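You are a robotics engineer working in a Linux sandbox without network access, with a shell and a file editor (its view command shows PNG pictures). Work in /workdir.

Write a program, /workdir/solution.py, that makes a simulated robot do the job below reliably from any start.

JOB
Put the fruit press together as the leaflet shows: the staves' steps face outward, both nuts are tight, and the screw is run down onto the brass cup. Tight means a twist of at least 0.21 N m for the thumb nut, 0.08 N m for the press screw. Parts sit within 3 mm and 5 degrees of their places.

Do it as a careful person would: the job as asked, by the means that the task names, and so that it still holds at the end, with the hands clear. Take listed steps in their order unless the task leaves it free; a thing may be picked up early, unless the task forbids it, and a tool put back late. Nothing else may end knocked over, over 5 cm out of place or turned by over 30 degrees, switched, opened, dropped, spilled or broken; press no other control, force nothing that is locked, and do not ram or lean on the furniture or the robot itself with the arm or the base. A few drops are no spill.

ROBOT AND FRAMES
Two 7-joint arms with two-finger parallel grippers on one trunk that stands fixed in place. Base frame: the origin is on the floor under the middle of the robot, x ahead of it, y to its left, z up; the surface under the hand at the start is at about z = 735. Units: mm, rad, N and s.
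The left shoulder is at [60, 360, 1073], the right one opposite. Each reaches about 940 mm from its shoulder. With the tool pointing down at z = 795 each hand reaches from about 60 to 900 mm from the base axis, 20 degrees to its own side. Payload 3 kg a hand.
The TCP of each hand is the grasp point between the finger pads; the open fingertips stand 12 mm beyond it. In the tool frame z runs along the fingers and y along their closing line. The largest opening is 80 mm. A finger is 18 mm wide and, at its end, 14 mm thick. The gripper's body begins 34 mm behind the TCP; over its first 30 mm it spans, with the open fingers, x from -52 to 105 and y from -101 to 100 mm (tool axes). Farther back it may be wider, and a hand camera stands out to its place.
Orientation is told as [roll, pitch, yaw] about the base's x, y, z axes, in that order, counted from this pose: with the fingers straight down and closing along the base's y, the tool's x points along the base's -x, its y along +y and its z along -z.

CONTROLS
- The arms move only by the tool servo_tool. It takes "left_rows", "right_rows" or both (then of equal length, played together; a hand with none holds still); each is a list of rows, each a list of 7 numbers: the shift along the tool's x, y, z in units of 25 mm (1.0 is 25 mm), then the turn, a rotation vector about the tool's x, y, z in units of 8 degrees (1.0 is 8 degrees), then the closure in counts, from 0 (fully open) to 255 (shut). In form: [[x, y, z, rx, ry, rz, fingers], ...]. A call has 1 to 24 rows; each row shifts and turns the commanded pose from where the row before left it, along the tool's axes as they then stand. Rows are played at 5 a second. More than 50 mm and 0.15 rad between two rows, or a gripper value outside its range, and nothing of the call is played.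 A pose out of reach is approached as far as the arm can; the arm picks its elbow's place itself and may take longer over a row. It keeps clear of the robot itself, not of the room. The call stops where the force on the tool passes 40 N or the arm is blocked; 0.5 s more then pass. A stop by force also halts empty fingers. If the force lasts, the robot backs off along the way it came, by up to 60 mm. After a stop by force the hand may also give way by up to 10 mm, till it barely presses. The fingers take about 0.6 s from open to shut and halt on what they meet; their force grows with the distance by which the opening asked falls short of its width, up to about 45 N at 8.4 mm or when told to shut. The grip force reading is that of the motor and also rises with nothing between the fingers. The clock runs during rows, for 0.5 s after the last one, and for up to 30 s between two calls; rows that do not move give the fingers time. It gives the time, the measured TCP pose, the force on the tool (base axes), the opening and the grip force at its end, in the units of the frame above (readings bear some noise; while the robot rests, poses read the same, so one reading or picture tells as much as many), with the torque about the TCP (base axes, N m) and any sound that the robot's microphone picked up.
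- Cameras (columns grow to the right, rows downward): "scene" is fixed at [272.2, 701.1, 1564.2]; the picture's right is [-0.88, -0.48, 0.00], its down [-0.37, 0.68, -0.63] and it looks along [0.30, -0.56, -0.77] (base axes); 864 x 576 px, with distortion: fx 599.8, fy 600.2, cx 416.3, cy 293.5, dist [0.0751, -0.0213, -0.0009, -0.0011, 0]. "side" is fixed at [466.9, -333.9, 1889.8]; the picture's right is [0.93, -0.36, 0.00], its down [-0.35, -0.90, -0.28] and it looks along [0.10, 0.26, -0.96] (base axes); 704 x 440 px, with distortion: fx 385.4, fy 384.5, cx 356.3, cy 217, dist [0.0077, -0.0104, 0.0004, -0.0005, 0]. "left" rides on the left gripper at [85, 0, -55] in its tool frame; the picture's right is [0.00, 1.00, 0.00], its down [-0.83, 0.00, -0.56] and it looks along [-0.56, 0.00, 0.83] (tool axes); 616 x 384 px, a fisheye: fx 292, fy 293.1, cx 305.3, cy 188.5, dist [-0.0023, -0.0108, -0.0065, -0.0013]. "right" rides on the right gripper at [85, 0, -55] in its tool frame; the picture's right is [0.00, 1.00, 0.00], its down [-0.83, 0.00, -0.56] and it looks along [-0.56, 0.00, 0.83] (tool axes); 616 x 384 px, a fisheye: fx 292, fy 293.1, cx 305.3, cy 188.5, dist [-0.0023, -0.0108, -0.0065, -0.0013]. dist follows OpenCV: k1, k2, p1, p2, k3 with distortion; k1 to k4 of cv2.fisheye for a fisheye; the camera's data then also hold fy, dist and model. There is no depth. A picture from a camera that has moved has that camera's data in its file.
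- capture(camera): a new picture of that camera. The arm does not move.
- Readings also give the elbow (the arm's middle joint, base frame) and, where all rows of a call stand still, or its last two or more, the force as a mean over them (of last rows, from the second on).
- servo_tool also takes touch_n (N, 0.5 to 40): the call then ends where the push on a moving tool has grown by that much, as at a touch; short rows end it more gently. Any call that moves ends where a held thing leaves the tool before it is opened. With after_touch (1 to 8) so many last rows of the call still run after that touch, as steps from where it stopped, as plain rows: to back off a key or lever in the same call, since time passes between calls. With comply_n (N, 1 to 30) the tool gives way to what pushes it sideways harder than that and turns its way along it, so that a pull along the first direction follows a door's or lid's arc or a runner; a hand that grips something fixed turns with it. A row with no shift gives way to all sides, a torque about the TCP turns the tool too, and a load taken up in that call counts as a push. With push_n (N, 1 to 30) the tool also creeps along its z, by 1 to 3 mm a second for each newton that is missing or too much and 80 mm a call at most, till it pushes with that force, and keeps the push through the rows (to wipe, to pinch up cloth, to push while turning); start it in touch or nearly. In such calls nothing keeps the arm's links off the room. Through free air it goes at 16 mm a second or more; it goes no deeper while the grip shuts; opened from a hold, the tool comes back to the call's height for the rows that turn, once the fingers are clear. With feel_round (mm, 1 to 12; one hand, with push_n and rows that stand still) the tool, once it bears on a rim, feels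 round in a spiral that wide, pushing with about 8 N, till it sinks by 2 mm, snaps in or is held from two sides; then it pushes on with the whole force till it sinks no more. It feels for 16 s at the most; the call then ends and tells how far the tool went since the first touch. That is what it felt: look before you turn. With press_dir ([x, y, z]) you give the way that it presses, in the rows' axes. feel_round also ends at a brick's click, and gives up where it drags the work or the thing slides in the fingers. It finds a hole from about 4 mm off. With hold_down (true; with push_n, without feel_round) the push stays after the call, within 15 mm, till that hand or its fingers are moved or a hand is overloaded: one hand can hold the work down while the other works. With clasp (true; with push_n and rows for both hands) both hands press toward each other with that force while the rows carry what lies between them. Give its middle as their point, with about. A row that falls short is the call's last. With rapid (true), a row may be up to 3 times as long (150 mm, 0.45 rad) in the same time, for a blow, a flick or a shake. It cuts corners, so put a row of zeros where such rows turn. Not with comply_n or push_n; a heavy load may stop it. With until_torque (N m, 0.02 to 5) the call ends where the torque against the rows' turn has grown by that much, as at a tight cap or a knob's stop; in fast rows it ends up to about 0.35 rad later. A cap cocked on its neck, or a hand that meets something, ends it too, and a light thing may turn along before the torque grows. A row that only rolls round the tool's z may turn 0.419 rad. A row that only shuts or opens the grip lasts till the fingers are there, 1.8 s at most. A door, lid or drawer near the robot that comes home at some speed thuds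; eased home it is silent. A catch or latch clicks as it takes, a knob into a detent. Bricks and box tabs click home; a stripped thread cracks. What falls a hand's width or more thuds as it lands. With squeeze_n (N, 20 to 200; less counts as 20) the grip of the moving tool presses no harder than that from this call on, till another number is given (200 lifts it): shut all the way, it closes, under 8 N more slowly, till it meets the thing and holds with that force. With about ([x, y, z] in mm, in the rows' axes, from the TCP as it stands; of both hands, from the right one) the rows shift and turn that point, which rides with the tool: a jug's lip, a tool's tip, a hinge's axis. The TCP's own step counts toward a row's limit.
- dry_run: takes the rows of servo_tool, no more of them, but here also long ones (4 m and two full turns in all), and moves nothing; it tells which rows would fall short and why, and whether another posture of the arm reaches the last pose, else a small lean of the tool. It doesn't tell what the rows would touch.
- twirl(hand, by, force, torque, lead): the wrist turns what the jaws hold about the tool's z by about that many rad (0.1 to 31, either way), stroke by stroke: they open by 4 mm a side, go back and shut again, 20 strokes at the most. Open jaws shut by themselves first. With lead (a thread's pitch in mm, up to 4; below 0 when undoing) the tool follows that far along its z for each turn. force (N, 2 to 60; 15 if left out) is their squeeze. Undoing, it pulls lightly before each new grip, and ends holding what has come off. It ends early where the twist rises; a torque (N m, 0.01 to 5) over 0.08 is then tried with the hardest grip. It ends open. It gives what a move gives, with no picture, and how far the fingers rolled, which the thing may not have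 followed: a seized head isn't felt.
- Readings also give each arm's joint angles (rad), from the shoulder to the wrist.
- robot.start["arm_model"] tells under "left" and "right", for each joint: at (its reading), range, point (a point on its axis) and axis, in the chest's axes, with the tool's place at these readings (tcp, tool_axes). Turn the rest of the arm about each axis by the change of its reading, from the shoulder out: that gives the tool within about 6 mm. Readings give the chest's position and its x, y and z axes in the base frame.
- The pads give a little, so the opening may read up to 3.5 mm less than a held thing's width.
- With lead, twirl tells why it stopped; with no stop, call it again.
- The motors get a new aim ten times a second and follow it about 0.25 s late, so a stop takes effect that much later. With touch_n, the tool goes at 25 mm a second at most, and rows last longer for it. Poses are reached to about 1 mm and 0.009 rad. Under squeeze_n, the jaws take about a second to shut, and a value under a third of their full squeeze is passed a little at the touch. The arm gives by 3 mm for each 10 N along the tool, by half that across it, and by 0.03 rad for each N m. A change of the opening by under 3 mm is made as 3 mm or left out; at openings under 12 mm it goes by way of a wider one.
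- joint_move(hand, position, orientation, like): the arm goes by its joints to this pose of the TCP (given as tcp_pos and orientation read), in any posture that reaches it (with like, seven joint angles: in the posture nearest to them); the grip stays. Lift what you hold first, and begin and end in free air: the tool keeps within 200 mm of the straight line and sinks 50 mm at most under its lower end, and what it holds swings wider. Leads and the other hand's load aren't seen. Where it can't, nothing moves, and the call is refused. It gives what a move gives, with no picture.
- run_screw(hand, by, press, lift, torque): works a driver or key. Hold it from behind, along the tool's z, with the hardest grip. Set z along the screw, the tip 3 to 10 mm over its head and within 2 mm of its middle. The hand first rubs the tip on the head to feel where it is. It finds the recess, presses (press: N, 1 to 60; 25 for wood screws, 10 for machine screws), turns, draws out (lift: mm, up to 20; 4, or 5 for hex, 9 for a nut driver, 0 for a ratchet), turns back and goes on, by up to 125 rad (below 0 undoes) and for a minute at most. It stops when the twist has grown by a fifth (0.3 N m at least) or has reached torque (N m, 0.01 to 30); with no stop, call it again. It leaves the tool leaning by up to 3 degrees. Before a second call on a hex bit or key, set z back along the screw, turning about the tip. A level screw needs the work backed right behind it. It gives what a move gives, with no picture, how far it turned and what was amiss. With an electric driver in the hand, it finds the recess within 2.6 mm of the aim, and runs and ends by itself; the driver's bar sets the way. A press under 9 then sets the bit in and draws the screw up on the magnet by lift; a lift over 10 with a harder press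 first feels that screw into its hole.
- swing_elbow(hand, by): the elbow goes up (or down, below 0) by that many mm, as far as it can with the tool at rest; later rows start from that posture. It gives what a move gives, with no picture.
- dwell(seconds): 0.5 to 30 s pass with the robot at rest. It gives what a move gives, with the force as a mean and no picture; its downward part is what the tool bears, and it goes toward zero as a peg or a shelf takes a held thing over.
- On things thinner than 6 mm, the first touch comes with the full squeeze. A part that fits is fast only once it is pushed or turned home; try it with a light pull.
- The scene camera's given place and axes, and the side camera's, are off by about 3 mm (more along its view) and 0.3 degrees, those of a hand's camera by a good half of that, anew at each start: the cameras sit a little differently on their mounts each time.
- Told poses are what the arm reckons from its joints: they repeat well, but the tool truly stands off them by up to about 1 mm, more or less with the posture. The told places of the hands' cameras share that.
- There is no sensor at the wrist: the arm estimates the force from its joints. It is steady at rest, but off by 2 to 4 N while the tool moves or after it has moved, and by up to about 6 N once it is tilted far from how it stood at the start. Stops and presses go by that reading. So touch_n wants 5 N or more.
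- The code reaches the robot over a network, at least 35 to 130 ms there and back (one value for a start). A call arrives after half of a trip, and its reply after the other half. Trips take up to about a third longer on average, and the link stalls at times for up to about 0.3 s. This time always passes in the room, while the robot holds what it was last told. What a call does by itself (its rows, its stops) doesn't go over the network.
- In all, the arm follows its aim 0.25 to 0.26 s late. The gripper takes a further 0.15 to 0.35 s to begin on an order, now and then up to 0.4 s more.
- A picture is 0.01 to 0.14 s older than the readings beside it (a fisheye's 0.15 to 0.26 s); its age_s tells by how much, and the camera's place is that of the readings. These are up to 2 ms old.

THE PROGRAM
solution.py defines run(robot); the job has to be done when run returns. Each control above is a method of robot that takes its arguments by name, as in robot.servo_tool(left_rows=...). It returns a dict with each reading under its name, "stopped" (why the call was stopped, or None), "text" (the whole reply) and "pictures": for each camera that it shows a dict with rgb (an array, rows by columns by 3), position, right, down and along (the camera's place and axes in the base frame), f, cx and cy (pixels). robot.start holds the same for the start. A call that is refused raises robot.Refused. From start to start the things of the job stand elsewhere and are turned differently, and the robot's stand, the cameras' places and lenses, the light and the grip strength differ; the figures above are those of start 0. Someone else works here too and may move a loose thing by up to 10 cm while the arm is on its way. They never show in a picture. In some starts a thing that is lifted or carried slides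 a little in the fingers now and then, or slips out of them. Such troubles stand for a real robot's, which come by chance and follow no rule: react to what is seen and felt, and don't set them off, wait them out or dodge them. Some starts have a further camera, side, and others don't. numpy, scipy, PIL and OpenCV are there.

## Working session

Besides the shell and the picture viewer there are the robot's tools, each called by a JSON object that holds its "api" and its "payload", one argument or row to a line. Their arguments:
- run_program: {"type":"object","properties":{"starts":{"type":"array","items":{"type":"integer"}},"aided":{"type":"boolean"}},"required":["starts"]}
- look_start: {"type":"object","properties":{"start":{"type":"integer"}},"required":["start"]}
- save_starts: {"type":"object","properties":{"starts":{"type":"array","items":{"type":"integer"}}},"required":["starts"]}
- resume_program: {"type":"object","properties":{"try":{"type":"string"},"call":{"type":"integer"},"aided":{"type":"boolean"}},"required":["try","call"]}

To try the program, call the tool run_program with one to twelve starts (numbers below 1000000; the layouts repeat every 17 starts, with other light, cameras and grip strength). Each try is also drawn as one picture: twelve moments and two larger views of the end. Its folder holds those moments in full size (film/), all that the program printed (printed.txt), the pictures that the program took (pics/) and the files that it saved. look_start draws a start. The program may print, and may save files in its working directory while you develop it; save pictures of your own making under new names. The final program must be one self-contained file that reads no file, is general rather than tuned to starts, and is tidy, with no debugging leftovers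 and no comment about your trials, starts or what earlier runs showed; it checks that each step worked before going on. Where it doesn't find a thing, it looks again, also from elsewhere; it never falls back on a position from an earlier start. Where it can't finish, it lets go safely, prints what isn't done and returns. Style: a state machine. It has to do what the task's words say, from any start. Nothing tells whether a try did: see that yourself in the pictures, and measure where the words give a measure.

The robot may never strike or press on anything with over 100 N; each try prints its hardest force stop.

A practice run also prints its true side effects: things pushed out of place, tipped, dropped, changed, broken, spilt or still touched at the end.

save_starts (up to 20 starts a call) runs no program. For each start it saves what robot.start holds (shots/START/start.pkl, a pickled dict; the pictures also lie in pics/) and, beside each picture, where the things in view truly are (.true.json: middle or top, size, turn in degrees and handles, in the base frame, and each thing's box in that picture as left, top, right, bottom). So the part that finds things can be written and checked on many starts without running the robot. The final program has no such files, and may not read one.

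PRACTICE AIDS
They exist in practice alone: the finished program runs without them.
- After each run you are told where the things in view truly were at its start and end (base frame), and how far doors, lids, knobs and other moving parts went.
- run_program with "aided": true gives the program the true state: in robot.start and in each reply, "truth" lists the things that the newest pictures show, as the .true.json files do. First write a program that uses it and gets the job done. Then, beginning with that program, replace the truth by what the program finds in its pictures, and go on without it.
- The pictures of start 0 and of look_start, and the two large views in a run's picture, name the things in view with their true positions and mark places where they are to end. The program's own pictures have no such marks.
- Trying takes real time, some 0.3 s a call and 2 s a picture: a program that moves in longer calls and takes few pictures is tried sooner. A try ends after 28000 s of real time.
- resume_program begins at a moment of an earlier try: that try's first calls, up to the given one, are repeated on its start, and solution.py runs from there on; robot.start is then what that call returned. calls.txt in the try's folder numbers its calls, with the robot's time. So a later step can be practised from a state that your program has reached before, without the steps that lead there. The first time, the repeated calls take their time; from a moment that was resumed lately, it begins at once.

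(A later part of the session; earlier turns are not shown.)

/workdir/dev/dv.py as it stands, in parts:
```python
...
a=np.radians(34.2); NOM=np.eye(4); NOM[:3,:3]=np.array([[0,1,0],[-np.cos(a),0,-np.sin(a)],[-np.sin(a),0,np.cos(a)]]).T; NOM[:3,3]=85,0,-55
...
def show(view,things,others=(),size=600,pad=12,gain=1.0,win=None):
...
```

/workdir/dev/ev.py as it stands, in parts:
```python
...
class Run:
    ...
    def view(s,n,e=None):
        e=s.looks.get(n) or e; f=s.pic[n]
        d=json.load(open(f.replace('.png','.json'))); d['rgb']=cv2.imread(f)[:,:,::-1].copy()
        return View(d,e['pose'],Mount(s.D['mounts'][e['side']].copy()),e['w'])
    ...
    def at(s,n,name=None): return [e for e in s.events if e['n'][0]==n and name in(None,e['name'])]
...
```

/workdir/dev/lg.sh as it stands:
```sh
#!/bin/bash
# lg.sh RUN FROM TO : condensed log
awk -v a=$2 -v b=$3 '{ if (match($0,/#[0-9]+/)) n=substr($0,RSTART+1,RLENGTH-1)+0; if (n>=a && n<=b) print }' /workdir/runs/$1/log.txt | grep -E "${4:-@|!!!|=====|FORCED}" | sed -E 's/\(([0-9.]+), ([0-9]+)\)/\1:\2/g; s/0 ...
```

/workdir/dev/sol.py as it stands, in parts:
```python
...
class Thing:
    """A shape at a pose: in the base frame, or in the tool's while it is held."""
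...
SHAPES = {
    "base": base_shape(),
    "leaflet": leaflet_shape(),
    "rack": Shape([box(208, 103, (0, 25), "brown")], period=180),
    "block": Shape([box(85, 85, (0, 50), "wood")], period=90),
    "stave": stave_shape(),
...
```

```bash
cd /workdir && for s in 1 4 5 6; do echo "## $s"; dev/lg.sh 027_start$s 0 9999 "!!!|FORCED|HUNT3|=====.*'stave'" 105 | grep -v "slipped out" | sed -E 's/ seat .*//; s/0\.([0-9]{2})/.\1/g; s/\[\.[0-9]{2} .*//' | uniq -c | head -24; done; cd dev; python3 - <<'E'
from ev import *
R=Run('027_start0'); ims=[]
for n in (58,116):
    e=[e for e in R.at(n) if e.get('hunt')][0]
    for k in e['n']:
        ims.append(show(R.view(k),[Thing('stave',SHAPES['stave'],e['after'])],[Thing(a,SHAPES[a],p) for a,p in e['things']],size=420,pad=40,gain=1.3))
cv2.imwrite('/workdir/out/a.png',np.vstack([np.hstack(ims[i:i+3]) for i in range(0,len(ims),3)]))
E
```

```text
## 1
      1   FORCED DROP stave 175
      1     @59 HUNT3 stave r.54 [596 -101 803] true[0 1 1] lean 88 [-1.0 0.0 0.0] 
      1   FORCED DROP stave 152
      1     @121 HUNT3 stave r.45 [539 -179 793] true[-0 0 1] lean 91 [-0.7 -0.7 -0.0] 
      1   FORCED DROP stave 212
      1     @179 HUNT3 stave r.50 [641 -143 811] true[0 -0 0] lean 90 [0.0 -1.0 0.0] 
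      1 ===== stave right grip [-9.2 0.0 21.1 -180.0 -0.0 112.9] ('stave', 2, 34)
      1   !!! the stave is not where it was
      1     @202 HUNT3 stave r.51 [591 -103 803] true[-0 0 1] lean 104 [-0.2 1.0 -0.2] 
      1 ===== stave right grip [-0.0 7.8 33.7 90.0 -0.0 129.0] ('stave', 1, 48)
      1   !!! the fingers did not close on the stave
      1 ===== stave right grip [0.0 5.8 5.3 90.0 0.0 129.2] ('stave', 7, 0)
      1   !!! the stave is not where it was
      1     @230 HUNT3 stave r.63 [514 -95 742] true[-0 -0 -0] lean 90 [1.0 -0.0 0.0] 
      1 ===== stave right grip [-0.0 -4.5 7.9 -90.0 -0.0 114.7] ('stave', 7, -48)
      1   !!! the fingers did not close on the stave
      1 ===== stave right grip [0.0 -6.8 6.8 -90.0 -0.0 115.2] ('stave', 7, -48)
      1   !!! the stave is not where it was
      1     @257 HUNT3 stave r.47 [638 -155 811] true[-1 0 0] lean 90 [0.0 -1.0 -0.0] 
      1 ===== stave right grip [9.1 0.0 82.2 -180.0 0.0 -64.9] ('stave', 10, -48)
      1   !!! the fingers did not close on the stave
      1 ===== stave left grip [9.8 -0.0 80.2 0.0 0.0 77.3] ('stave', 10, -48)
      1   !!! the stave is not where it was
      1     @286 HUNT3 stave r.55 [529 -103 742] true[-0 -0 0] lean 90 [1.0 0.0 0.0] 
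## 4
      1   FORCED DROP stave 187
      1     @59 HUNT3 stave r.42 [651 140 761] true[1 0 1] lean 64 [-0.9 0.0 0.4] 
      1   FORCED DROP stave 64
      1     @118 HUNT3 stave r.48 [534 132 742] true[0 -0 0] lean 90 [-1.0 -0.0 0.0] 
      1 ===== stave left grip [-9.8 -0.0 80.1 -180.0 0.0 77.7] ('stave', 10, 18)
      1   !!! the other hand can't take the stave
      1     @140 HUNT3 stave r.60 [500 551 742] true[-0 1 0] lean 90 [-1.0 0.0 -0.0] 
      1 ===== stave left grip [-7.5 0.0 40.0 0.0 0.0 -90.1] ('stave', 0, 0)
      1 ===== stave left grip [-9.0 0.0 82.4 0.0 0.0 -63.7] ('stave', 10, -48)
      1     @216 HUNT3 stave r.51 [606 127 746] true[1 0 2] lean 90 [0.0 -1.0 0.0] 
      1   !!! the fingers did not get round the stave
      1   !!! the stave stands otherwise than planned
      1   FORCED DROP stave 94
      1     @270 HUNT3 stave r.52 [667 150 792] true[-0 0 0] lean 61 [-0.0 -0.9 0.5] 
      1 ===== stave left grip [-0.0 -4.8 56.5 90.0 -0.0 -73.1] ('stave', 5, 0)
## 5
      1   FORCED DROP stave 163
      1     @59 HUNT3 stave r.59 [531 -114 787] true[-0 -0 0] lean 90 [1.0 0.0 -0.0] 
      1   FORCED DROP stave 157
      1     @121 HUNT3 stave r.66 [511 -57 747] true[-1 0 1] lean 90 [0.0 1.0 0.0] 
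      1 ===== stave left grip [0.0 10.0 10.0 -90.0 0.0 -89.7] ('stave', 7, 48)
      1   !!! the fingers did not get round the stave
      1 ===== stave left grip [0.0 10.0 10.0 -90.0 -0.0 -90.0] ('stave', 7, 48)
      1   !!! the fingers did not get round the stave
      1 ===== stave right grip [0.0 10.0 10.0 -90.0 -0.0 -90.0] ('stave', 7, 48)
      1   !!! the fingers did not get round the stave
      1   FORCED DROP stave 210
      1     @209 HUNT3 stave r.22 [484 -406 865] true[75 206 -35] lean 110 [-0.1 0.9 -0.3] 
      1     @230 HUNT3 stave r.27 [551 57 794] true[-68 -36 -1] lean 90 [-0.5 -0.9 0.0] 
      1     @251 HUNT3 stave r.38 [605 -127 847] true[-0 0 0] lean 19 [0.3 0.0 0.9] 
      1 ===== stave right grip [-0.0 9.1 20.8 90.0 0.0 114.5] ('stave', 3, 48)
      1   !!! the fingers did not close on the stave
      1 ===== stave right grip [-0.0 6.8 21.8 90.0 0.0 115.1] ('stave', 3, 48)
      1   !!! the stave is not where it was
      1     @294 HUNT3 stave r.49 [517 -69 748] true[-1 1 0] lean 90 [0.0 1.0 0.0] 
      1 ===== stave right grip [0.0 6.8 21.8 90.0 0.0 114.9] ('stave', 3, 18)
## 6
      1   FORCED DROP stave 84
      1     @59 HUNT3 stave r.78 [727 43 742] true[-0 0 -0] lean 90 [-1.0 0.0 0.0] 
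      1   FORCED DROP stave 107
      1     @116 HUNT3 stave r.63 [710 14 785] true[-0 -0 0] lean 0 [-0.0 -0.0 1.0] 
      1   FORCED DROP stave 66
      1     @178 HUNT3 stave r.48 [594 157 811] true[0 0 0] lean 0 [0.0 -0.0 1.0] 
```

View /workdir/out/a.png

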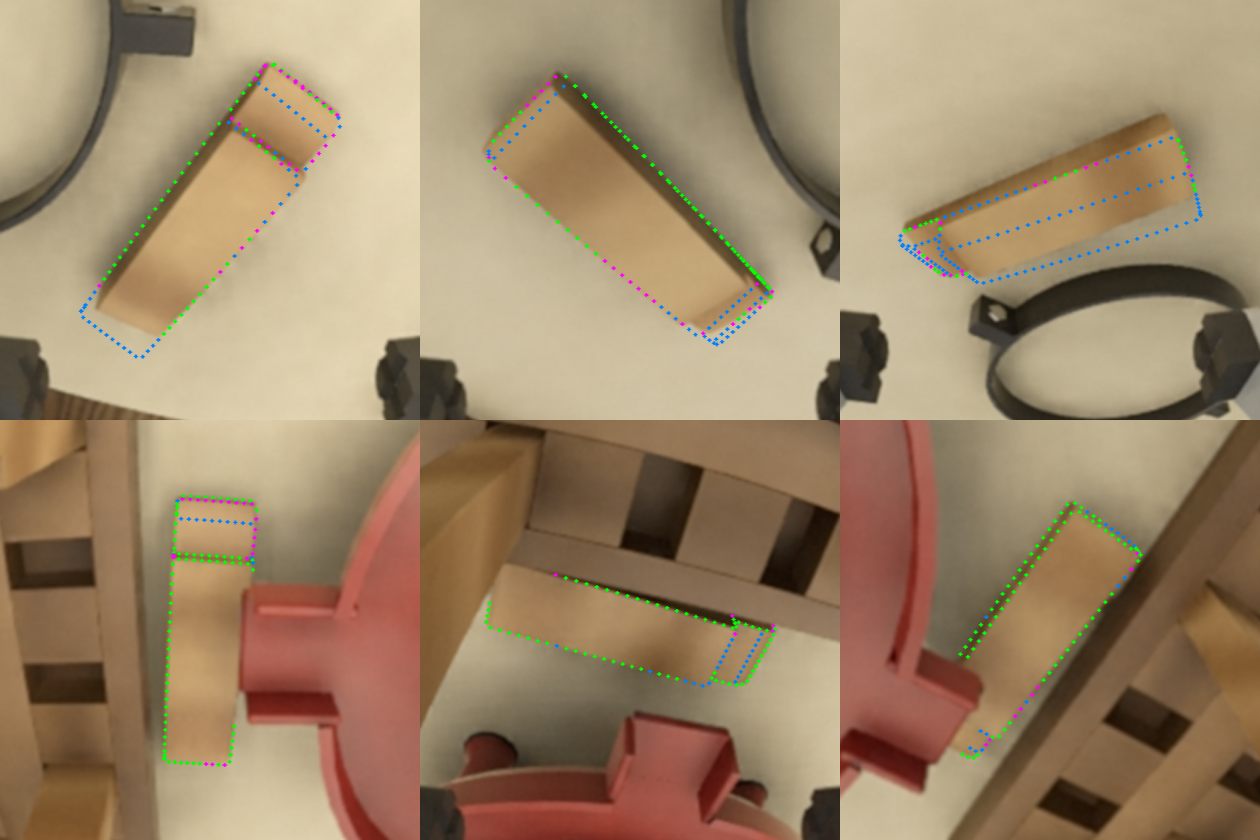

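```bash
cd /workdir && for s in 0 1 5 7; do echo "## $s"; grep -B5 -E "did not close|did not get round" runs/027_start$s/log.txt | grep -E "#|!!!|@" | grep -v "^[A-Z]" | sed -E 's/Tz [-0-9.]+ //' | cut -c1-150 | awk '/!!!/{print p2; print p1; print $0} {p2=p1; p1=$0}'; done 2>&1 | head -60;  dev/lg.sh 027_start1 290 400 "@|!!!|=====|stopped|reach" 190 | head -30
```

```text
## 0
    @237 stave m0.36 [-1.8 -1.2 1.1 -0.8 -0.8 -0.2] -> [504.6 300.5 748.0 146.8]
  #238 t627 l 1  [528.9 296.9 760.5 -12.4 -17.2 1.6] F[-0.7 -2.1 7.7] w 0.0  
  !!! the fingers did not close on the stave
## 1
    @213 stave m0.29 [-2.1 0.3 0.6 0.1 -0.0 0.3] -> [607.2 -58.2 816.2 -31.2]
  #214 t646 r 1  [587.0 -87.8 816.2 119.1 7.6 17.1] F[-14.3 5.2 6.9] w 28.6 q3 51 
  !!! the fingers did not close on the stave
    @240 stave m0.59 [0.0 -0.1 -0.1 0.1 0.3 0.2] -> [660.0 -96.8 810.3 157.5]
  #241 t762 r 1  [659.2 -103.6 816.1 19.8 0.5 24.5] F[-0.3 1.0 0.5] w 0.0 q3 43 
  !!! the fingers did not close on the stave
    @266 stave m0.71 [-0.1 0.1 0.1 0.0 0.1 0.1] -> [555.3 -67.1 740.0 33.2]
  #267 t872 r 1  [484.0 -106.0 751.2 165.9 0.2 24.8] F[-0.5 5.6 1.9] w 29.9 q3 54 
  !!! the fingers did not close on the stave
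## 5
  #134 t404 l 10 touch_n=8 [538.9 -29.1 795.1 -85.0 0.5 -0.5] F[-1.2 2.9 1.3] w 56.1  stopped in row 3 (left hand): TOUCH
    @135 stave m0.58 [-0.3 -0.0 0.4 -0.0 -0.0 -0.0] -> [544.3 -22.2 746.5 -43.2]
  !!! the fingers did not get round the stave
  #143 t422 l 10 touch_n=8 [537.3 -29.5 796.4 -84.6 0.2 -0.3] F[-2.6 3.6 1.2] w 56.1  stopped in row 3 (left hand): TOUCH
    @144 stave m0.85 [0.1 0.2 0.3 0.0 -0.0 0.0] -> [544.1 -22.6 746.1 -43.3]
  !!! the fingers did not get round the stave
  #153 t450 r 5 touch_n=8 [538.6 -29.2 766.3 -85.0 -0.1 0.3] F[0.6 2.2 0.1] w 56.7  stopped in row 4 (right hand): TOUCH
    @154 stave m0.42 [0.4 0.6 0.9 -0.4 -0.2 -0.2] -> [544.7 -23.0 746.2 -43.7]
  !!! the fingers did not get round the stave
    @278 stave m0.68 [0.2 0.7 -0.2 0.4 -0.1 0.4] -> [545.3 -20.9 747.8 -42.9]
  #279 t847 r 1  [524.7 -34.3 755.3 93.9 0.5 24.7] F[-7.3 4.8 2.0] w 18.9  
  !!! the fingers did not close on the stave
## 7
    @68 stave m0.49 [-0.9 0.0 0.4 -0.4 0.6 -0.2] -> [537.3 79.7 809.8 -159.4]
  #69 t202 l 1  [561.7 34.8 820.4 -35.4 0.7 -0.3] F[9.8 12.1 2.7] w 20.2  
  !!! the fingers did not close on the stave
===== stave left grip [9.0 0.0 82.3 0.0 -0.0 64.6] ('stave', 10, -18) seat [579 -100 742 3 -90 2]
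    @295 stave m0.63 [0.2 0.3 -0.1 0.3 -0.8 -0.2] -> [579.3 -99.8 741.8 3.0]
    @297 stave m0.60 [0.2 -0.7 -0.6 -0.3 0.4 0.4] -> [580.0 -100.5 742.0 3.2]
  !!! the other hand can't take the stave
  #303 t1023 l 21  [514.1 359.1 835.4 -58.0 0.3 -25.7] F[1.2 -0.1 -0.5] Tz 0.06 w 25.5 q3 63 the left forearm leant on something, up to 115 N|hardest press of base, trunk or arm so far: 97 N
  #304 t1024 l 3  [515.6 372.3 828.3 -59.1 0.5 -25.5] F[0.6 -1.7 -0.1] Tz 0.19 w 25.5 q3 62 the left forearm leant on something, up to 59 N|hardest press of base, trunk or arm so far: 97 N|s
  !!! the left arm was stopped on its way
  #306 t1027 l 3  [516.7 376.6 843.1 -59.2 0.7 -25.3] F[2.0 -0.3 1.0] Tz 0.05 w 25.5 q3 66 the left forearm leant on something, up to 45 N|hardest press of base, trunk or arm so far: 97 N|st
  #307 t1029 l 3  [517.6 385.4 824.3 -59.7 0.5 -25.7] F[1.0 -1.1 -0.7] Tz 0.25 w 25.5 q3 61 the left forearm leant on something, up to 39 N|hardest press of base, trunk or arm so far: 97 N|s
  !!! the left arm was stopped on its way
  #311 t1039 l 7 touch_n=6 [518.3 385.5 749.9 -59.7 0.5 -25.9] F[-0.2 -0.2 1.7] Tz 0.32 w 25.5 q3 42 hardest press of base, trunk or arm so far: 97 N|stopped in row 4 (left hand): TOUCH
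  #314 t1044 l 24  [519.4 384.0 830.5 -64.5 0.5 -24.6] F[1.5 -0.6 1.4] Tz 0.16 w 79.4 q3 63 the left forearm leant on something, up to 20 N|hardest press of base, trunk or arm so far: 97 N|s
    @316 HUNT3 stave r0.67 [532 358 742] true[0 1 0] lean 90 [1.0 -0.0 0.0] [0.67 0.39 0.00 0.19 0.52 0.49 0.00 0.20]
===== stave left grip [7.5 0.0 40.0 -180.0 0.0 -89.9] ('stave', 0, 0) seat [557 315 741 -47 -81 -47]
    @322 stave m0.56 [-1.4 -0.2 0.6 -0.1 0.4 0.1] -> [556.6 315.7 740.1 -59.7]
    @324 stave m0.69 [2.0 -0.0 0.4 0.1 -1.0 -0.1] -> [556.4 316.1 742.0 -59.7]
    @336 identify stave m0.46 [1.8 -4.1 0.6 -1.2 -0.1 -0.0] true[-3 1 -0] [0.46 0.34 0.28 0.29 0.29 0.36 0.27 0.27]
    @336 identify stave m0.46 [-0.0 -0.2 0.1 -0.1 0.0 -0.0] true[-3 1 -0] [0.46 0.38 0.31 0.25 0.29 0.37 0.28 0.22]
    @347 stave(held) m0.75 [0.9 -0.0 -0.1 -0.8 -1.8 -0.6] -> [0.9 -0.0 -0.1 -0.8 -1.8 -0.6]
    @347 base m0.77 [0.9 -0.7 -0.2 0.0 0.0 0.5] -> [633.0 -190.2 734.3 -91.0]
  #349 t1147 r 11 touch_n=6 [685.9 -190.7 876.6 88.4 -0.9 1.8] F[-0.1 -0.3 4.2] Tz 0.05 w 7.3  hardest press of base, trunk or arm so far: 97 N|stopped in row 10 (right hand): TOUCH
  #350 t1148 r 4 touch_n=6 [686.2 -190.4 876.6 88.9 -0.5 1.9] F[0.3 -0.7 4.2] Tz -0.03 w 7.3  hardest press of base, trunk or arm so far: 97 N|stopped in row 4 (right hand): TOUCH
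    @353 stave m0.68 [-0.1 -0.2 -1.1 0.3 -0.2 -0.6] -> [688.6 -191.7 780.2 -1.1]
===== stave right grip [-3.0 -2.1 97.9 -90.0 -0.0 20.0] () seat [-53 17 45 0 0 162]
    @355 stave m0.76 [-0.6 0.1 0.0 0.0 0.0 0.1] -> [590.4 30.0 743.0 179.9]
    @358 stave m0.78 [0.0 0.1 0.0 0.0 0.0 0.0] -> [590.4 29.9 743.0 180.0]
    @365 stave(held) m0.64 [-0.5 0.1 0.7 0.6 -0.0 0.2] -> [-0.5 0.1 0.7 0.6 -0.0 0.2]
    @365 base m0.74 [-0.0 0.3 -0.4 0.0 0.0 -0.0] -> [633.2 -190.2 733.9 -91.0]
  #366 t1176 r 24 touch_n=10 [651.2 -141.2 922.4 -19.2 0.5 20.0] F[0.0 1.7 2.5] Tz 0.3 w 7.3  hardest press of base, trunk or arm so far: 97 N|stopped in row 20 (right hand): TOUCH
  #367 t1178 r 7 touch_n=10 [653.4 -140.9 921.8 -18.8 0.8 20.1] F[-0.1 1.8 2.3] Tz -0.06 w 7.3  hardest press of base, trunk or arm so far: 97 N|stopped in row 4 (right hand): TOUCH
```

```bash
cd /workdir; ls; ls src dev; wc -l src/*; cat build.sh
```

```text
build.sh
dev
log.txt
out
pics
runs
shots
solution.py
src
start0
dev:
a0.txt
a1.txt
b1.py
c1.py
c2.py
c3.py
c4.py
c5.py
c6.py
cal.pkl
cal0.pkl
cam.py
col.py
cp1.py
d1.py
data.py
dbg.py
dv.py
e1.py
e2.py
e3.py
e4.py
e5.py
e6.py
e7.py
e8.py
ed1.py
ed2.py
ed3.py
ed4.py
ed5.py
ev.py
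f1.py
f2.py
f3.py
f4.py
f5.py
fit.py
fit2.py
fitdim.py
found.pkl
found0.pkl
found1.pkl
h0.txt
h0_old.txt
h1.txt
h1_old.txt
hb.py
hb2.py
hg.py
hg2.py
hunt_all.py
hunted0.pkl
hunted1.pkl
ik.py
k1.py
k2.py
k3.py
l1.py
leaf.py
lg.sh
list.py
m0r.npy
mont.py
mot.py
n1.py
o1.py
only_staves.py
only_top.py
p1.py
p2.py
p3.py
p4.py
p5.py
p6.py
raw.py
resume.py
s1.py
sc.py
sol.py
src_020
src_022
src_026
src_pre_rescue
sub.py
t.py
t1.py
t2.py
t_drop.py
t_meet.py
t_scatter.py
tab.py
tt.py
tt2.py
tt3.py
tt4.py
tt5.py
view.py

src:
1_geometry.py
2_shapes.py
3_vision.py
4_survey.py
5_arms.py
6_plans.py
7_machine.py
  250 src/1_geometry.py
  106 src/2_shapes.py
  220 src/3_vision.py
  285 src/4_survey.py
  321 src/5_arms.py
  208 src/6_plans.py
  660 src/7_machine.py
 2050 total
#!/bin/bash
cd /workdir && cat src/[0-9]_*.py > dev/sol.py && if [ -n "$1" ]; then cat dev/sol.py $2 > solution.py; fi
```

```bash
cd /workdir; cat src/5_arms.py src/6_plans.py
```

```text
# ---------------------------------------------------------------- the arms

LINK_RADIUS = 48.0
FITTINGS = [box((-52, -30), 32, (-82, -46)), box((28, 90), 24, (-98, -68)),
            box(36, 24, (-28, 5), at=CAMERA)]
EASY_POSTURE = np.array([-0.5, -0.4, 0, 2.4, 0, 1.1, -0.5])     # fingers down, elbow up
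LEVEL_POSTURE = np.array([0.5, -0.1, 0.3, 2.4, 1.8, 1.2, -0.7])     # fingers toward the other arm


def palm_points():
    """Points on the gripper's body and on what stands out from it, in the tool frame."""
    body = surface([box(40, 204, (-110, -34))], 8)
    body[:, 0] *= np.interp(body[:, 2], (-76, -36), (1.55, 1))
    return np.vstack([body, surface(FITTINGS, 8), surface([box(56, (-92, -44), (-150, -110))], 14)])


def hand_shape(opening):
    """The whole hand, with room beside its fingers and round its camera."""
    fingers = [box(34, sorted((side * opening / 2, side * (opening / 2 + 24))), (-34, 12))
               for side in (1, -1)]
    return Shape([*fingers, box(46, 204, (-50, -34)), box(62, 204, (-110, -50)), *FITTINGS,
                  box((40, 135), 80, (-135, -42)), rod(LINK_RADIUS, (-260, -110))])


def finger_points(opening):
    return surface([box(width, sorted((side * opening / 2, side * (opening / 2 + thick))), z)
                    for width, thick, z in ((18, 14, (-6, 12)), (20, 19, (-20, -6)),
                                            (20, 24, (-34, -20))) for side in (1, -1)], 5)


PALM = palm_points()


def stance(pose, near):
    """A tool pose as its place, its heading (counted from near that one) and its lean."""
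    yaw = near + wrap(heading(pose @ FINGERS_DOWN) - near)
    return np.r_[pose[:3, 3], yaw, untwist(frame(yaw=-yaw) @ pose @ FINGERS_DOWN)[3:5]]


def pose_of(stance):
    return frame(*stance[:4]) @ twist([0, 0, 0, *stance[4:], 0]) @ FINGERS_DOWN


def between(start, end, step=45.0, turn=7.2):
    """The stances after the start up to the end, at most so many mm and degrees apart."""
    count = max(1, norm((end - start)[:3]) / step, norm((end - start)[3:]) / turn)
    return np.linspace(start, end, math.ceil(count) + 1)[1:]


def straight(start, end, step=45.0):
    """The poses on the shortest way from one pose to another."""
    start = stance(start, 0)
    return [pose_of(s) for s in between(start, stance(end, start[3]), step)]


class Setback(Exception):
    """A step did not work."""


class Room:
    """The solids that a hand has to keep clear of."""

    def __init__(self, things):
        self.solids = [solid for thing in things for solid in thing.solids()]
        middles = np.array([s.pose[:3, 3] for s in self.solids]).reshape(-1, 3)
        halves = np.array([np.abs(s.pose[:3, :3]) @ s.half for s in self.solids]).reshape(-1, 3)
        self.low, self.high = middles - halves, middles + halves

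    def depths(self, points):
        """How deep each point lies within the solids; below 0 outside them."""
        depth = np.full(points.shape[:-1], -10.0)
        for solid, low, high in zip(self.solids, self.low - 10, self.high + 10):
            near = ((points > low) & (points < high)).all(axis=-1)
            depth[near] = np.maximum(depth[near], -solid.distance(points[near]))
        return depth

    def gaps(self, points, within):
        """The distances from the points to those solids that may be so near."""
        beyond = np.maximum(points.min(axis=0) - self.high, self.low - points.max(axis=0))
        near = itertools.compress(self.solids, beyond.max(axis=1) < within)
        return np.array([solid.distance(points).min() for solid in near] + [within])


class Arm:
    """One arm: its readings, its camera, what it can reach and how it gets there."""
    MARGIN = 18.0       # kept from all things on the way
    CRUISE = 80.0       # and from the table

    def __init__(self, robot, side, readings):
        self.robot, self.side, self.readings = robot, side, readings
        self.sign = 1 if side == "left" else -1
        self.shoulder = (np.array(robot.start["chest position"])
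                         + robot.start["arm_model"][side]["point"][0])
        self.rest = hand_frame(400, 560 * self.sign, 1130)
        self.mount = Mount(CAMERA)
        self.closure = 0
        self.load = None        # what it holds, as a thing in the tool frame

    def reading(self, name):
        return self.readings[f"{self.side}_{name}"]

    @property
    def pose(self):
        roll, pitch, yaw = np.degrees(self.reading("orientation"))
        return frame(*self.reading("tcp_pos"), yaw, pitch, roll) @ FINGERS_DOWN

    @property
    def opening(self):
        return self.reading("gripper_width")

    @opening.setter
    def opening(self, width):
        """Takes effect with the next rows."""
        self.closure = int(np.clip(round(255 * (1 - width / 80)), 0, 255))

    def look(self):
        picture = self.robot.capture(camera=self.side)["pictures"][self.side]
        return View(picture, self.pose, self.mount, self.opening, self.load)

    # What it can reach

    def easy_yaw(self, pose):
        """The heading at which the wrist is midway between its stops."""
        x, y, _ = pose[:3, 3] - self.shoulder
        return math.degrees(math.atan2(y, x)) - 45 * self.sign

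    @property
    def wound(self):
        """How far the wrist stands turned from its middle."""
        return self.sign * (math.degrees(self.reading("joint angles")[6]) + 45)

    def links(self, pose):
        """Middles of the links behind the hand; the wrist's centre comes last."""
        along = pose[:3, 2]
        flange = pose[:3, 3] - 207 * along
        across = np.cross(along, self.shoulder - flange)
        across /= norm(across)
        wrist = flange + 88 * np.cross(across, along)
        return np.array([flange, flange + 35 * along, flange + 65 * along,
                         wrist - 50 * across, wrist + 50 * across, wrist])

    def strain(self, pose):
        """How near the pose is to the arm's limits; infinite beyond them."""
        links = self.links(pose) - self.shoulder
        near, far = norm(links[0, :2]), norm(links[-1])
        wound = abs(wrap(heading(pose @ FINGERS_DOWN) - self.easy_yaw(pose)))
        if near < 245 or far > 715 or wound > 164 + (715 - far) / 2:
            return math.inf
        return (max(0, 285 - near) / 20 + (max(0, far - 650) / 30) ** 2
                + (max(0, wound - 120) / 35) ** 2 + far / 1000 + wound / 200)

    def cost(self, pose, fingers, room):
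        """How awkward it is to come down to the pose; infinite where that won't do."""
        strain = max(self.strain(pose), self.strain(shifted(pose, 110 * UP)))
        if strain == math.inf:
            return strain
        for points, radius, easy in ((apply(pose, fingers), 0, 6), (apply(pose, PALM), 0, 15),
                                     (self.links(pose), LINK_RADIUS, 25)):
            gaps = room.gaps(points, easy + radius) - radius
            if gaps.min() < -1 or points[:, 2].min() - radius < TABLE + 0.5:
                return math.inf
            strain += easy / 4 * np.maximum((easy + 1.5) / (gaps + 1.5) - 1, 0).sum()
        return strain

    def above(self, pose, room, points=None, floor=MARGIN):
        """The lowest pose straight over the given one that has the margin all round."""
        points = self.outline() if points is None else points
        pose = shifted(pose, max(0, TABLE + floor - apply(pose, points)[:, 2].min()) * UP)
        while True:
            gap = min(room.gaps(apply(pose, points), self.MARGIN).min(),
                      room.gaps(self.links(pose), self.MARGIN + LINK_RADIUS).min() - LINK_RADIUS)
            if gap >= self.MARGIN - 0.01:
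                return pose
            pose = shifted(pose, max(self.MARGIN - gap, 6) * UP)

    def outline(self):
        """Points on the hand and on what it holds."""
        opening = max(self.opening, 80 * (1 - self.closure / 255))
        load = [surface(self.load.solids(), 12)] if self.load else []
        return np.vstack([PALM[::2], finger_points(opening)[::3], *load])

    # How it gets there

    def ends(self, goal):
        """The stances here and at the goal, with headings that keep the wrist off its stops."""
        return (stance(self.pose, self.easy_yaw(self.pose) + self.wound),
                stance(goal, self.easy_yaw(goal) + np.clip(self.wound, -8, 8)))

    def route(self, goal, room):
        """Poses up from here, along the lowest arch over all in the way, and down to the goal."""
        start, end = self.ends(goal)
        track = np.vstack([start, between(start, end, 25, 10)])
        points = self.outline()
        floor = self.CRUISE if apart(self.pose, goal) > 30 else self.MARGIN
        heights = np.array([self.above(pose_of(s), room, points, floor)[2, 3] for s in track])
        needed = np.pad(np.where(heights > track[:, 2] + 0.01, heights, 0), 1)
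        track[:, 2] = heights = np.max([needed[:-2], heights, needed[2:]], axis=0)
        corners = [0]
        while corners[-1] < len(track) - 1:
            rise = heights[corners[-1] + 1:] - heights[corners[-1]]
            slopes = rise / np.arange(1, len(rise) + 1)
            corners.append(corners[-1] + 1 + np.flatnonzero(slopes > slopes.max() - 0.01)[-1])
        stops = [start, *track[corners], end]
        return [pose_of(s) for a, b in zip(stops, stops[1:]) if norm(b - a) > 0.01
                for s in [*between(a, b), b]] + [goal]

    def rows(self, poses):
        steps = [untwist(inv(a) @ b) for a, b in zip([self.pose] + poses, poses)]
        return [(step / (25, 25, 25, 8, 8, 8)).round(5).tolist() + [self.closure] for step in steps]

    def can_carry(self, pick, put):
        """Whether the arm, from its present posture, would get to the one pose and the other."""
        here, end = self.ends(put)
        low, lift = stance(pick, here[3]), np.r_[100 * UP, 0, 0, 0]
        stops = [here, low, low + lift, end + lift, end]
        poses = [pose_of(s) for a, b in zip(stops, stops[1:]) for s in between(a, b, 150, 25)]
        reply = self.robot.dry_run(**{f"{self.side}_rows": self.rows(poses)})
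        return f"{self.side} hand would fall short" not in reply

    def call(self, control, **arguments):
        """Run one of the robot's controls; returns whether it ended early."""
        reply = getattr(self.robot, control)(**arguments)
        self.readings.update(reply)
        return bool(reply["stopped"]) or "out of reach" in reply["text"]

    def play(self, poses, **options):
        rows = self.rows(poses)
        return any(self.call("servo_tool", **{f"{self.side}_rows": rows[i:i + 24]}, **options)
                   for i in range(0, len(rows), 24))

    def move(self, goal, step=45.0, **options):
        """Go straight to the goal and come to rest; returns whether it ended early."""
        return self.play(straight(self.pose, goal, step) + [goal], **options)

    def travel(self, goal, room):
        for _ in range(2):
            if not self.play(self.route(goal, room)):
                return
            self.check_load()
        raise Setback(f"the {self.side} arm was stopped on its way")

    def swing(self, goal):
        """Go by the joints, high above the table, to a pose that may lean toward the other arm."""
        posture = EASY_POSTURE + (LEVEL_POSTURE - EASY_POSTURE) * lean(goal @ FINGERS_DOWN) / 90
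        yaw, pitch, roll = Rotation.from_matrix((goal @ FINGERS_DOWN)[:3, :3]).as_euler("ZYX")
        self.call("joint_move", hand=self.side, position=goal[:3, 3].tolist(),
                  orientation=[roll, pitch, yaw], like=posture.tolist())
        self.check_load()

    @property
    def splayed(self):
        """Whether the elbow has swung out."""
        return abs(self.reading("joint angles")[2]) > 0.5

    def park(self, room):
        """Go high and aside, with the elbow up."""
        if apart(self.pose, self.rest) > 20:
            self.travel(self.rest, room)
        if self.splayed:
            self.swing(self.rest)

    def lower(self, goal, touch, beyond=0.0):
        """Go down to the goal, or so far beyond, till the tool bears on something.

        Returns how high above the goal it is left.
        """
        end = shifted(goal, -beyond * UP)
        for _ in range(4):
            over = at_height(goal, self.pose[2, 3])
            poses = straight(self.pose, over, 5) + straight(over, end, 3 if beyond else 5) + [end]
            stopped = self.play(poses, touch_n=touch)
            self.check_load()
            left = self.pose[2, 3] - goal[2, 3]
            if not stopped or left < 1.5 or over[2, 3] - self.pose[2, 3] < 1.5:
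                break
        return left

    def grip(self, width):
        self.opening = width
        self.play([self.pose])

    def press(self, poses, force, **options):
        """Play the poses while pushing straight down."""
        down = (-UP @ self.pose[:3, :3]).round(4).tolist()
        return self.play(poses, push_n=force, press_dir=down, **options)

    def rolls(self, angle, step):
        """The poses that turn the tool clockwise about its own axis."""
        count = math.ceil(abs(angle) / step)
        return [self.pose @ frame(yaw=angle * (k + 1) / count) for k in range(count)]

    def feel_twist(self, angle):
        """Turn a little and come to rest; returns the twist against it, in N m."""
        poses = self.rolls(angle, angle)
        self.play(poses * 2)
        return self.reading("ft_torque")[2]

    def check_load(self):
        if self.load and self.opening < 3:
            raise Setback(f"the {self.load.name} has slipped out of the fingers")


def meeting(giver, other):
    """Where the giver goes so that it and a hand at that pose in its frame lean in alike."""
    turn, _ = Rotation.align_vectors([(0, -giver.sign, 0), -UP, (-1, 0, 0.4)],
                                     [UP - other[:3, 2], UP + other[:3, 2], (1, 0, 0)], (10, 1, 0.1))
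    return frame(500, 0, 1120) @ twist([0, 0, 0, *turn.as_rotvec(True)]) @ frame(*-other[:3, 3] / 2)


def move_together(arms, goals):
    """Both hands go to their goals at once, high above the table."""
    rows = [arm.rows([pose_of(s) for s in between(*arm.ends(goal))])
            for arm, goal in zip(arms, goals)]
    count = max(map(len, rows)) + 2
    rows = [own + [[0] * 6 + [arm.closure]] * (count - len(own)) for arm, own in zip(arms, rows)]
    for first in range(0, count, 24):
        if arms[0].call("servo_tool", **{f"{arm.side}_rows": own[first:first + 24]
                                         for arm, own in zip(arms, rows)}):
            break


# ---------------------------------------------------------------- the leaflet's steps

@dataclass(eq=False)
class Grip:
    """A way to hold a part: the tool's pose in the part's frame."""
    pose: np.ndarray
    approach: np.ndarray    # the same before the fingers close and turn the part into line
    cost: float = 0.0
    kind: tuple = ()        # shared by grips that are likely to fail alike

    @property
    def upright(self):
        return self.pose[2, 2] < -0.999 and norm(self.pose[:2, 3]) < 0.1


def pinches(x, y, floor, yaw=0, tilts=(0, 10, -10, 20, -20, 30, -30), cost=0.0, weight=1.0, roll=0):
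    """Grips whose pads cover the point x, y and whose tips come down to the floor's height."""
    grips = []
    for tilt in tilts:
        height = floor + 6 * math.cos(math.radians(tilt)) + 9 * math.sin(math.radians(abs(tilt)))
        pads = hand_frame(x, y, height, yaw, tilt)
        grips.append(Grip(pads @ frame(z=-6), pads @ frame(roll=roll) @ frame(z=-6),
                          cost + weight * (tilt / 20) ** 2))
    return grips


def stave_grips():
    return [grip for yaw in (90, -90) for y in (0, -3.5, 3.5)
            for grip in pinches(-3, y, 83.5, yaw, (0, 10, -10, 20, -20, 30), abs(y) / 7)]


def hoop_grips(radius):
    """By a lug, the hand leaning outward."""
    grips = []
    for tilt in (0, 10, 20, 30, 38):
        x = radius + 2 + 9 * math.cos(math.radians(tilt)) + 6 * math.sin(math.radians(tilt))
        grips += pinches(x, 0, 2, 0, [tilt], 0, 0.5) + pinches(x, 0, 2, 180, [-tilt], 1, 0.5)
    return grips


def low_grips(highest):
    """For a low round part; those that are high or off its middle serve in tight places."""
    return pinches(0, 0, 2, weight=3) + [
        grip for x in (0, -5) for grip in pinches(x, 0, highest, 0, (0, 6, 12, 15, 22), 5 - x)]


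def beam_grips():
    """By its sides, or else by its bush."""
    return ([grip for x in (0, -25, 25, -50, 50) for roll in (0, 9, -9) for grip in
             pinches(x, 0, 7.5 if roll else 5, cost=(x / 25) ** 2 + abs(roll) / 2, roll=roll)]
            + [grip for yaw in range(15, 180, 15) for grip in pinches(0, 0, 17.5, yaw, cost=10)])


@dataclass
class Step:
    """One kind of part and where it goes."""
    name: str
    host: str           # the thing that takes it
    seats: list         # its poses in the host's frame
    depth: float        # how far above its seat it begins to go in
    width: float        # of the place where it is held
    grips: list
    thread: float = 0.0     # how much of that depth it is screwed down
    play: float = 16.0      # how much wider than the part the fingers open

    @property
    def opening(self):
        return self.width + self.play

    def __post_init__(self):
        room = Room([Thing(self.name, SHAPES[self.name], np.eye(4))])
        self.grips = [grip for grip in self.grips
                      if room.gaps(apply(grip.approach, PALM), 8).min() > 5
                      and room.gaps((grip.pose @ CAMERA)[None, :3, 3], 40).min() > 36]


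STEPS = [
    Step("stave", "base", POCKETS, 18, 8, stave_grips()),
    Step("wide hoop", "base", [frame(z=FLOOR, yaw=90)], 82, 9.8, hoop_grips(68.3)),
    Step("narrow hoop", "base", [frame(z=127, yaw=90)], 18, 9.8, hoop_grips(62.2)),
    Step("plate", "base", [frame(z=FLOOR)], 82, 27.2, pinches(0, 0, 53)),
    Step("cup", "plate", [frame(z=59.5)], 12.5, 35.6, low_grips(8)),
    Step("beam", "base", [frame(z=SHOULDER)], 32, 29.8, beam_grips()),
    Step("nut", "base", [frame(x, z=190) for x in (-POST, POST)], 14.5, 30.5, low_grips(8), 7.5),
    Step("screw", "beam", [frame(z=-32)], 58, 23.4, pinches(0, 0, 100, weight=20), 21),
]
TABLETOP = Thing("table", Shape([]), np.eye(4))


@dataclass
class Plan:
    """Which arm takes which part where, and how it holds it."""
    step: Step
    arm: Arm
    part: Thing
    grip: Grip
    host: Thing
    seat: np.ndarray    # the part's pose to be, in the host's frame
    passing: bool = False       # whether the part is only picked up for the other hand
    tries: int = 0

    @property
    def target(self):
        return self.host.pose @ self.seat

    @property
    def putting_back(self):
        return self.host is TABLETOP and not self.passing

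    def take_up(self):
        """From now on the part is the arm's load."""
        shape = self.part.shape.moved(inv(self.grip.pose))
        self.arm.load = Thing(self.part.name, shape, np.eye(4), held=True)

    def reversed(self, room, table):
        """The plan that puts the part back where it stood; one that had fallen, in the open."""
        seat = self.clear_place(room, table) if self.part.strayed else self.part.pose
        return Plan(replace(self.step, depth=52, thread=0), self.arm, self.part, self.grip,
                    TABLETOP, seat)

    def clear_place(self, room, table):
        """A pose for the part, leaning as it did, a little above a free piece of the table."""
        points, fingers = surface(self.part.solids(), 8), finger_points(self.step.opening)
        lying = shifted(self.part.pose, -np.r_[points.mean(axis=0)[:2], points[:, 2].min()])
        rated = []
        for x, y in itertools.product(*(np.arange(low + 80, high - 80, 40) for low, high in table)):
            free = room.gaps(np.array([[x, y, TABLE + 30]]), 130).min()
            for seat in (frame(x, y, TABLE + 12, yaw) @ lying for yaw in range(0, 360, 45)):
                rated.append((self.arm.cost(seat @ self.grip.pose, fingers, room) - free / 10, seat))
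        return min(rated, key=lambda entry: entry[0])[1]


def make_plan(step, parts, host, things, arms, penalty):
    """The easiest of the moves that bring all the parts to the step's seats, or None.

    The penalty is a further cost for an arm and a grip.
    """
    turns = [frame(yaw=yaw) for yaw in np.arange(0, 360, SHAPES[step.name].period or 10)]
    fingers = finger_points(step.opening)
    options = list(itertools.product(arms, step.grips))
    picks, puts = [], []
    for part in parts:
        room = Room([thing for thing in things if thing is not part])
        picks.append([[arm.cost(part.pose @ turn @ grip.approach, fingers, room) for turn in turns]
                      for arm, grip in options])
    room = Room([thing for thing in things if [thing] != parts])
    for seat in step.seats:
        puts.append([[arm.cost(host.pose @ seat @ turn @ grip.pose, fingers, room)
                      for turn in turns] for arm, grip in options])
    total = (np.min(picks, axis=2)[:, None] + np.min(puts, axis=2)[None]
             + [grip.cost + penalty(arm, grip) for arm, grip in options])
    best = total.min(axis=2)
    i, j = min(zip(*linear_sum_assignment(np.minimum(best, 1000))), key=lambda pair: best[pair])
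    if best[i, j] == math.inf:
        return None
    k = np.argmin(total[i, j])
    arm, grip = options[k]
    parts[i].pose = parts[i].pose @ turns[np.argmin(picks[i][k])]
    return Plan(step, arm, parts[i], grip, host, step.seats[j] @ turns[np.argmin(puts[j][k])])


def all_round(width, *heights):
    return [(width, [frame(z=z, yaw=yaw) for yaw in range(0, 180, 10)]) for z in heights]


# Where a fallen part may be held, best first: its width there, and frames whose y runs across it.
HOLDS = {
    "stave": [(width, [frame(z=z, yaw=yaw)]) for z in (40, 25, 55, 10, 68, 78)
              for width, yaw in ((25.8, 0), (13.8, 90))],
    "plate": all_round(27.2, 30),
    "cup": all_round(35.6, 8.5),
    "beam": [(width, [frame(x, z=9, roll=roll) for x in (-70, 70)])
             for width, roll in ((29.8, 0), (18, 90))],
    "nut": all_round(30.5, 11),
    "screw": all_round(11.2, 62, 48, 34),
}


def holds(part):
    """The steps that pick up a fallen part; in tight places the fingers come askew to it."""
    hands = [(hand_frame(yaw=yaw, tilt=tilt) @ frame(z=-back), (tilt / 20) ** 2 + (back - 5) / 2)
             for yaw in (0, 180) for tilt in (0, 12, -12, 25, -25, 38) for back in (5, 7.5, 10)]
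    for rank, (width, places) in enumerate(HOLDS.get(part.name, [])):
        for place, skew in itertools.product(places, (0, 18, -18, 34, -34, 48, -48)):
            (x, y, z), point = (part.pose @ place)[:3, 1], (part.pose @ place)[:3, 3]
            yaw, slope = np.degrees([math.atan2(-x, y), math.atan2(z, math.hypot(x, y))])
            if abs(slope) < 21:
                level = inv(part.pose) @ frame(*point, yaw, roll=slope)
                askew, angle = level @ frame(yaw=skew), math.radians(abs(skew))
                effort = rank / 3 + (slope / 8) ** 2 + abs(skew) / 8
                grips = [Grip(level @ hand, askew @ hand, effort + cost, (part.name, rank, skew))
                         for hand, cost in hands]
                play = 16 + width / math.cos(angle) + 18 * math.tan(angle) - width
                yield Step(part.name, TABLETOP.name, [part.pose], 52, width, grips, play=play)


def rescues(part, arms, things, penalty):
    """For each arm, the (cost, plan) pairs that pick up a fallen part, the easiest first."""
    room, rated = Room([thing for thing in things if thing is not part]), {arm: [] for arm in arms}
    for step in holds(part):
        fingers = finger_points(step.opening)
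        for arm, grip in itertools.product(arms, step.grips):
            cost = arm.cost(part.pose @ grip.approach, fingers, room) + grip.cost
            plan = Plan(step, arm, part, grip, TABLETOP, part.pose, passing=True)
            rated[arm].append((cost + penalty(arm, grip), plan))
    return [sorted(pairs, key=lambda pair: pair[0]) for pairs in rated.values()]
```

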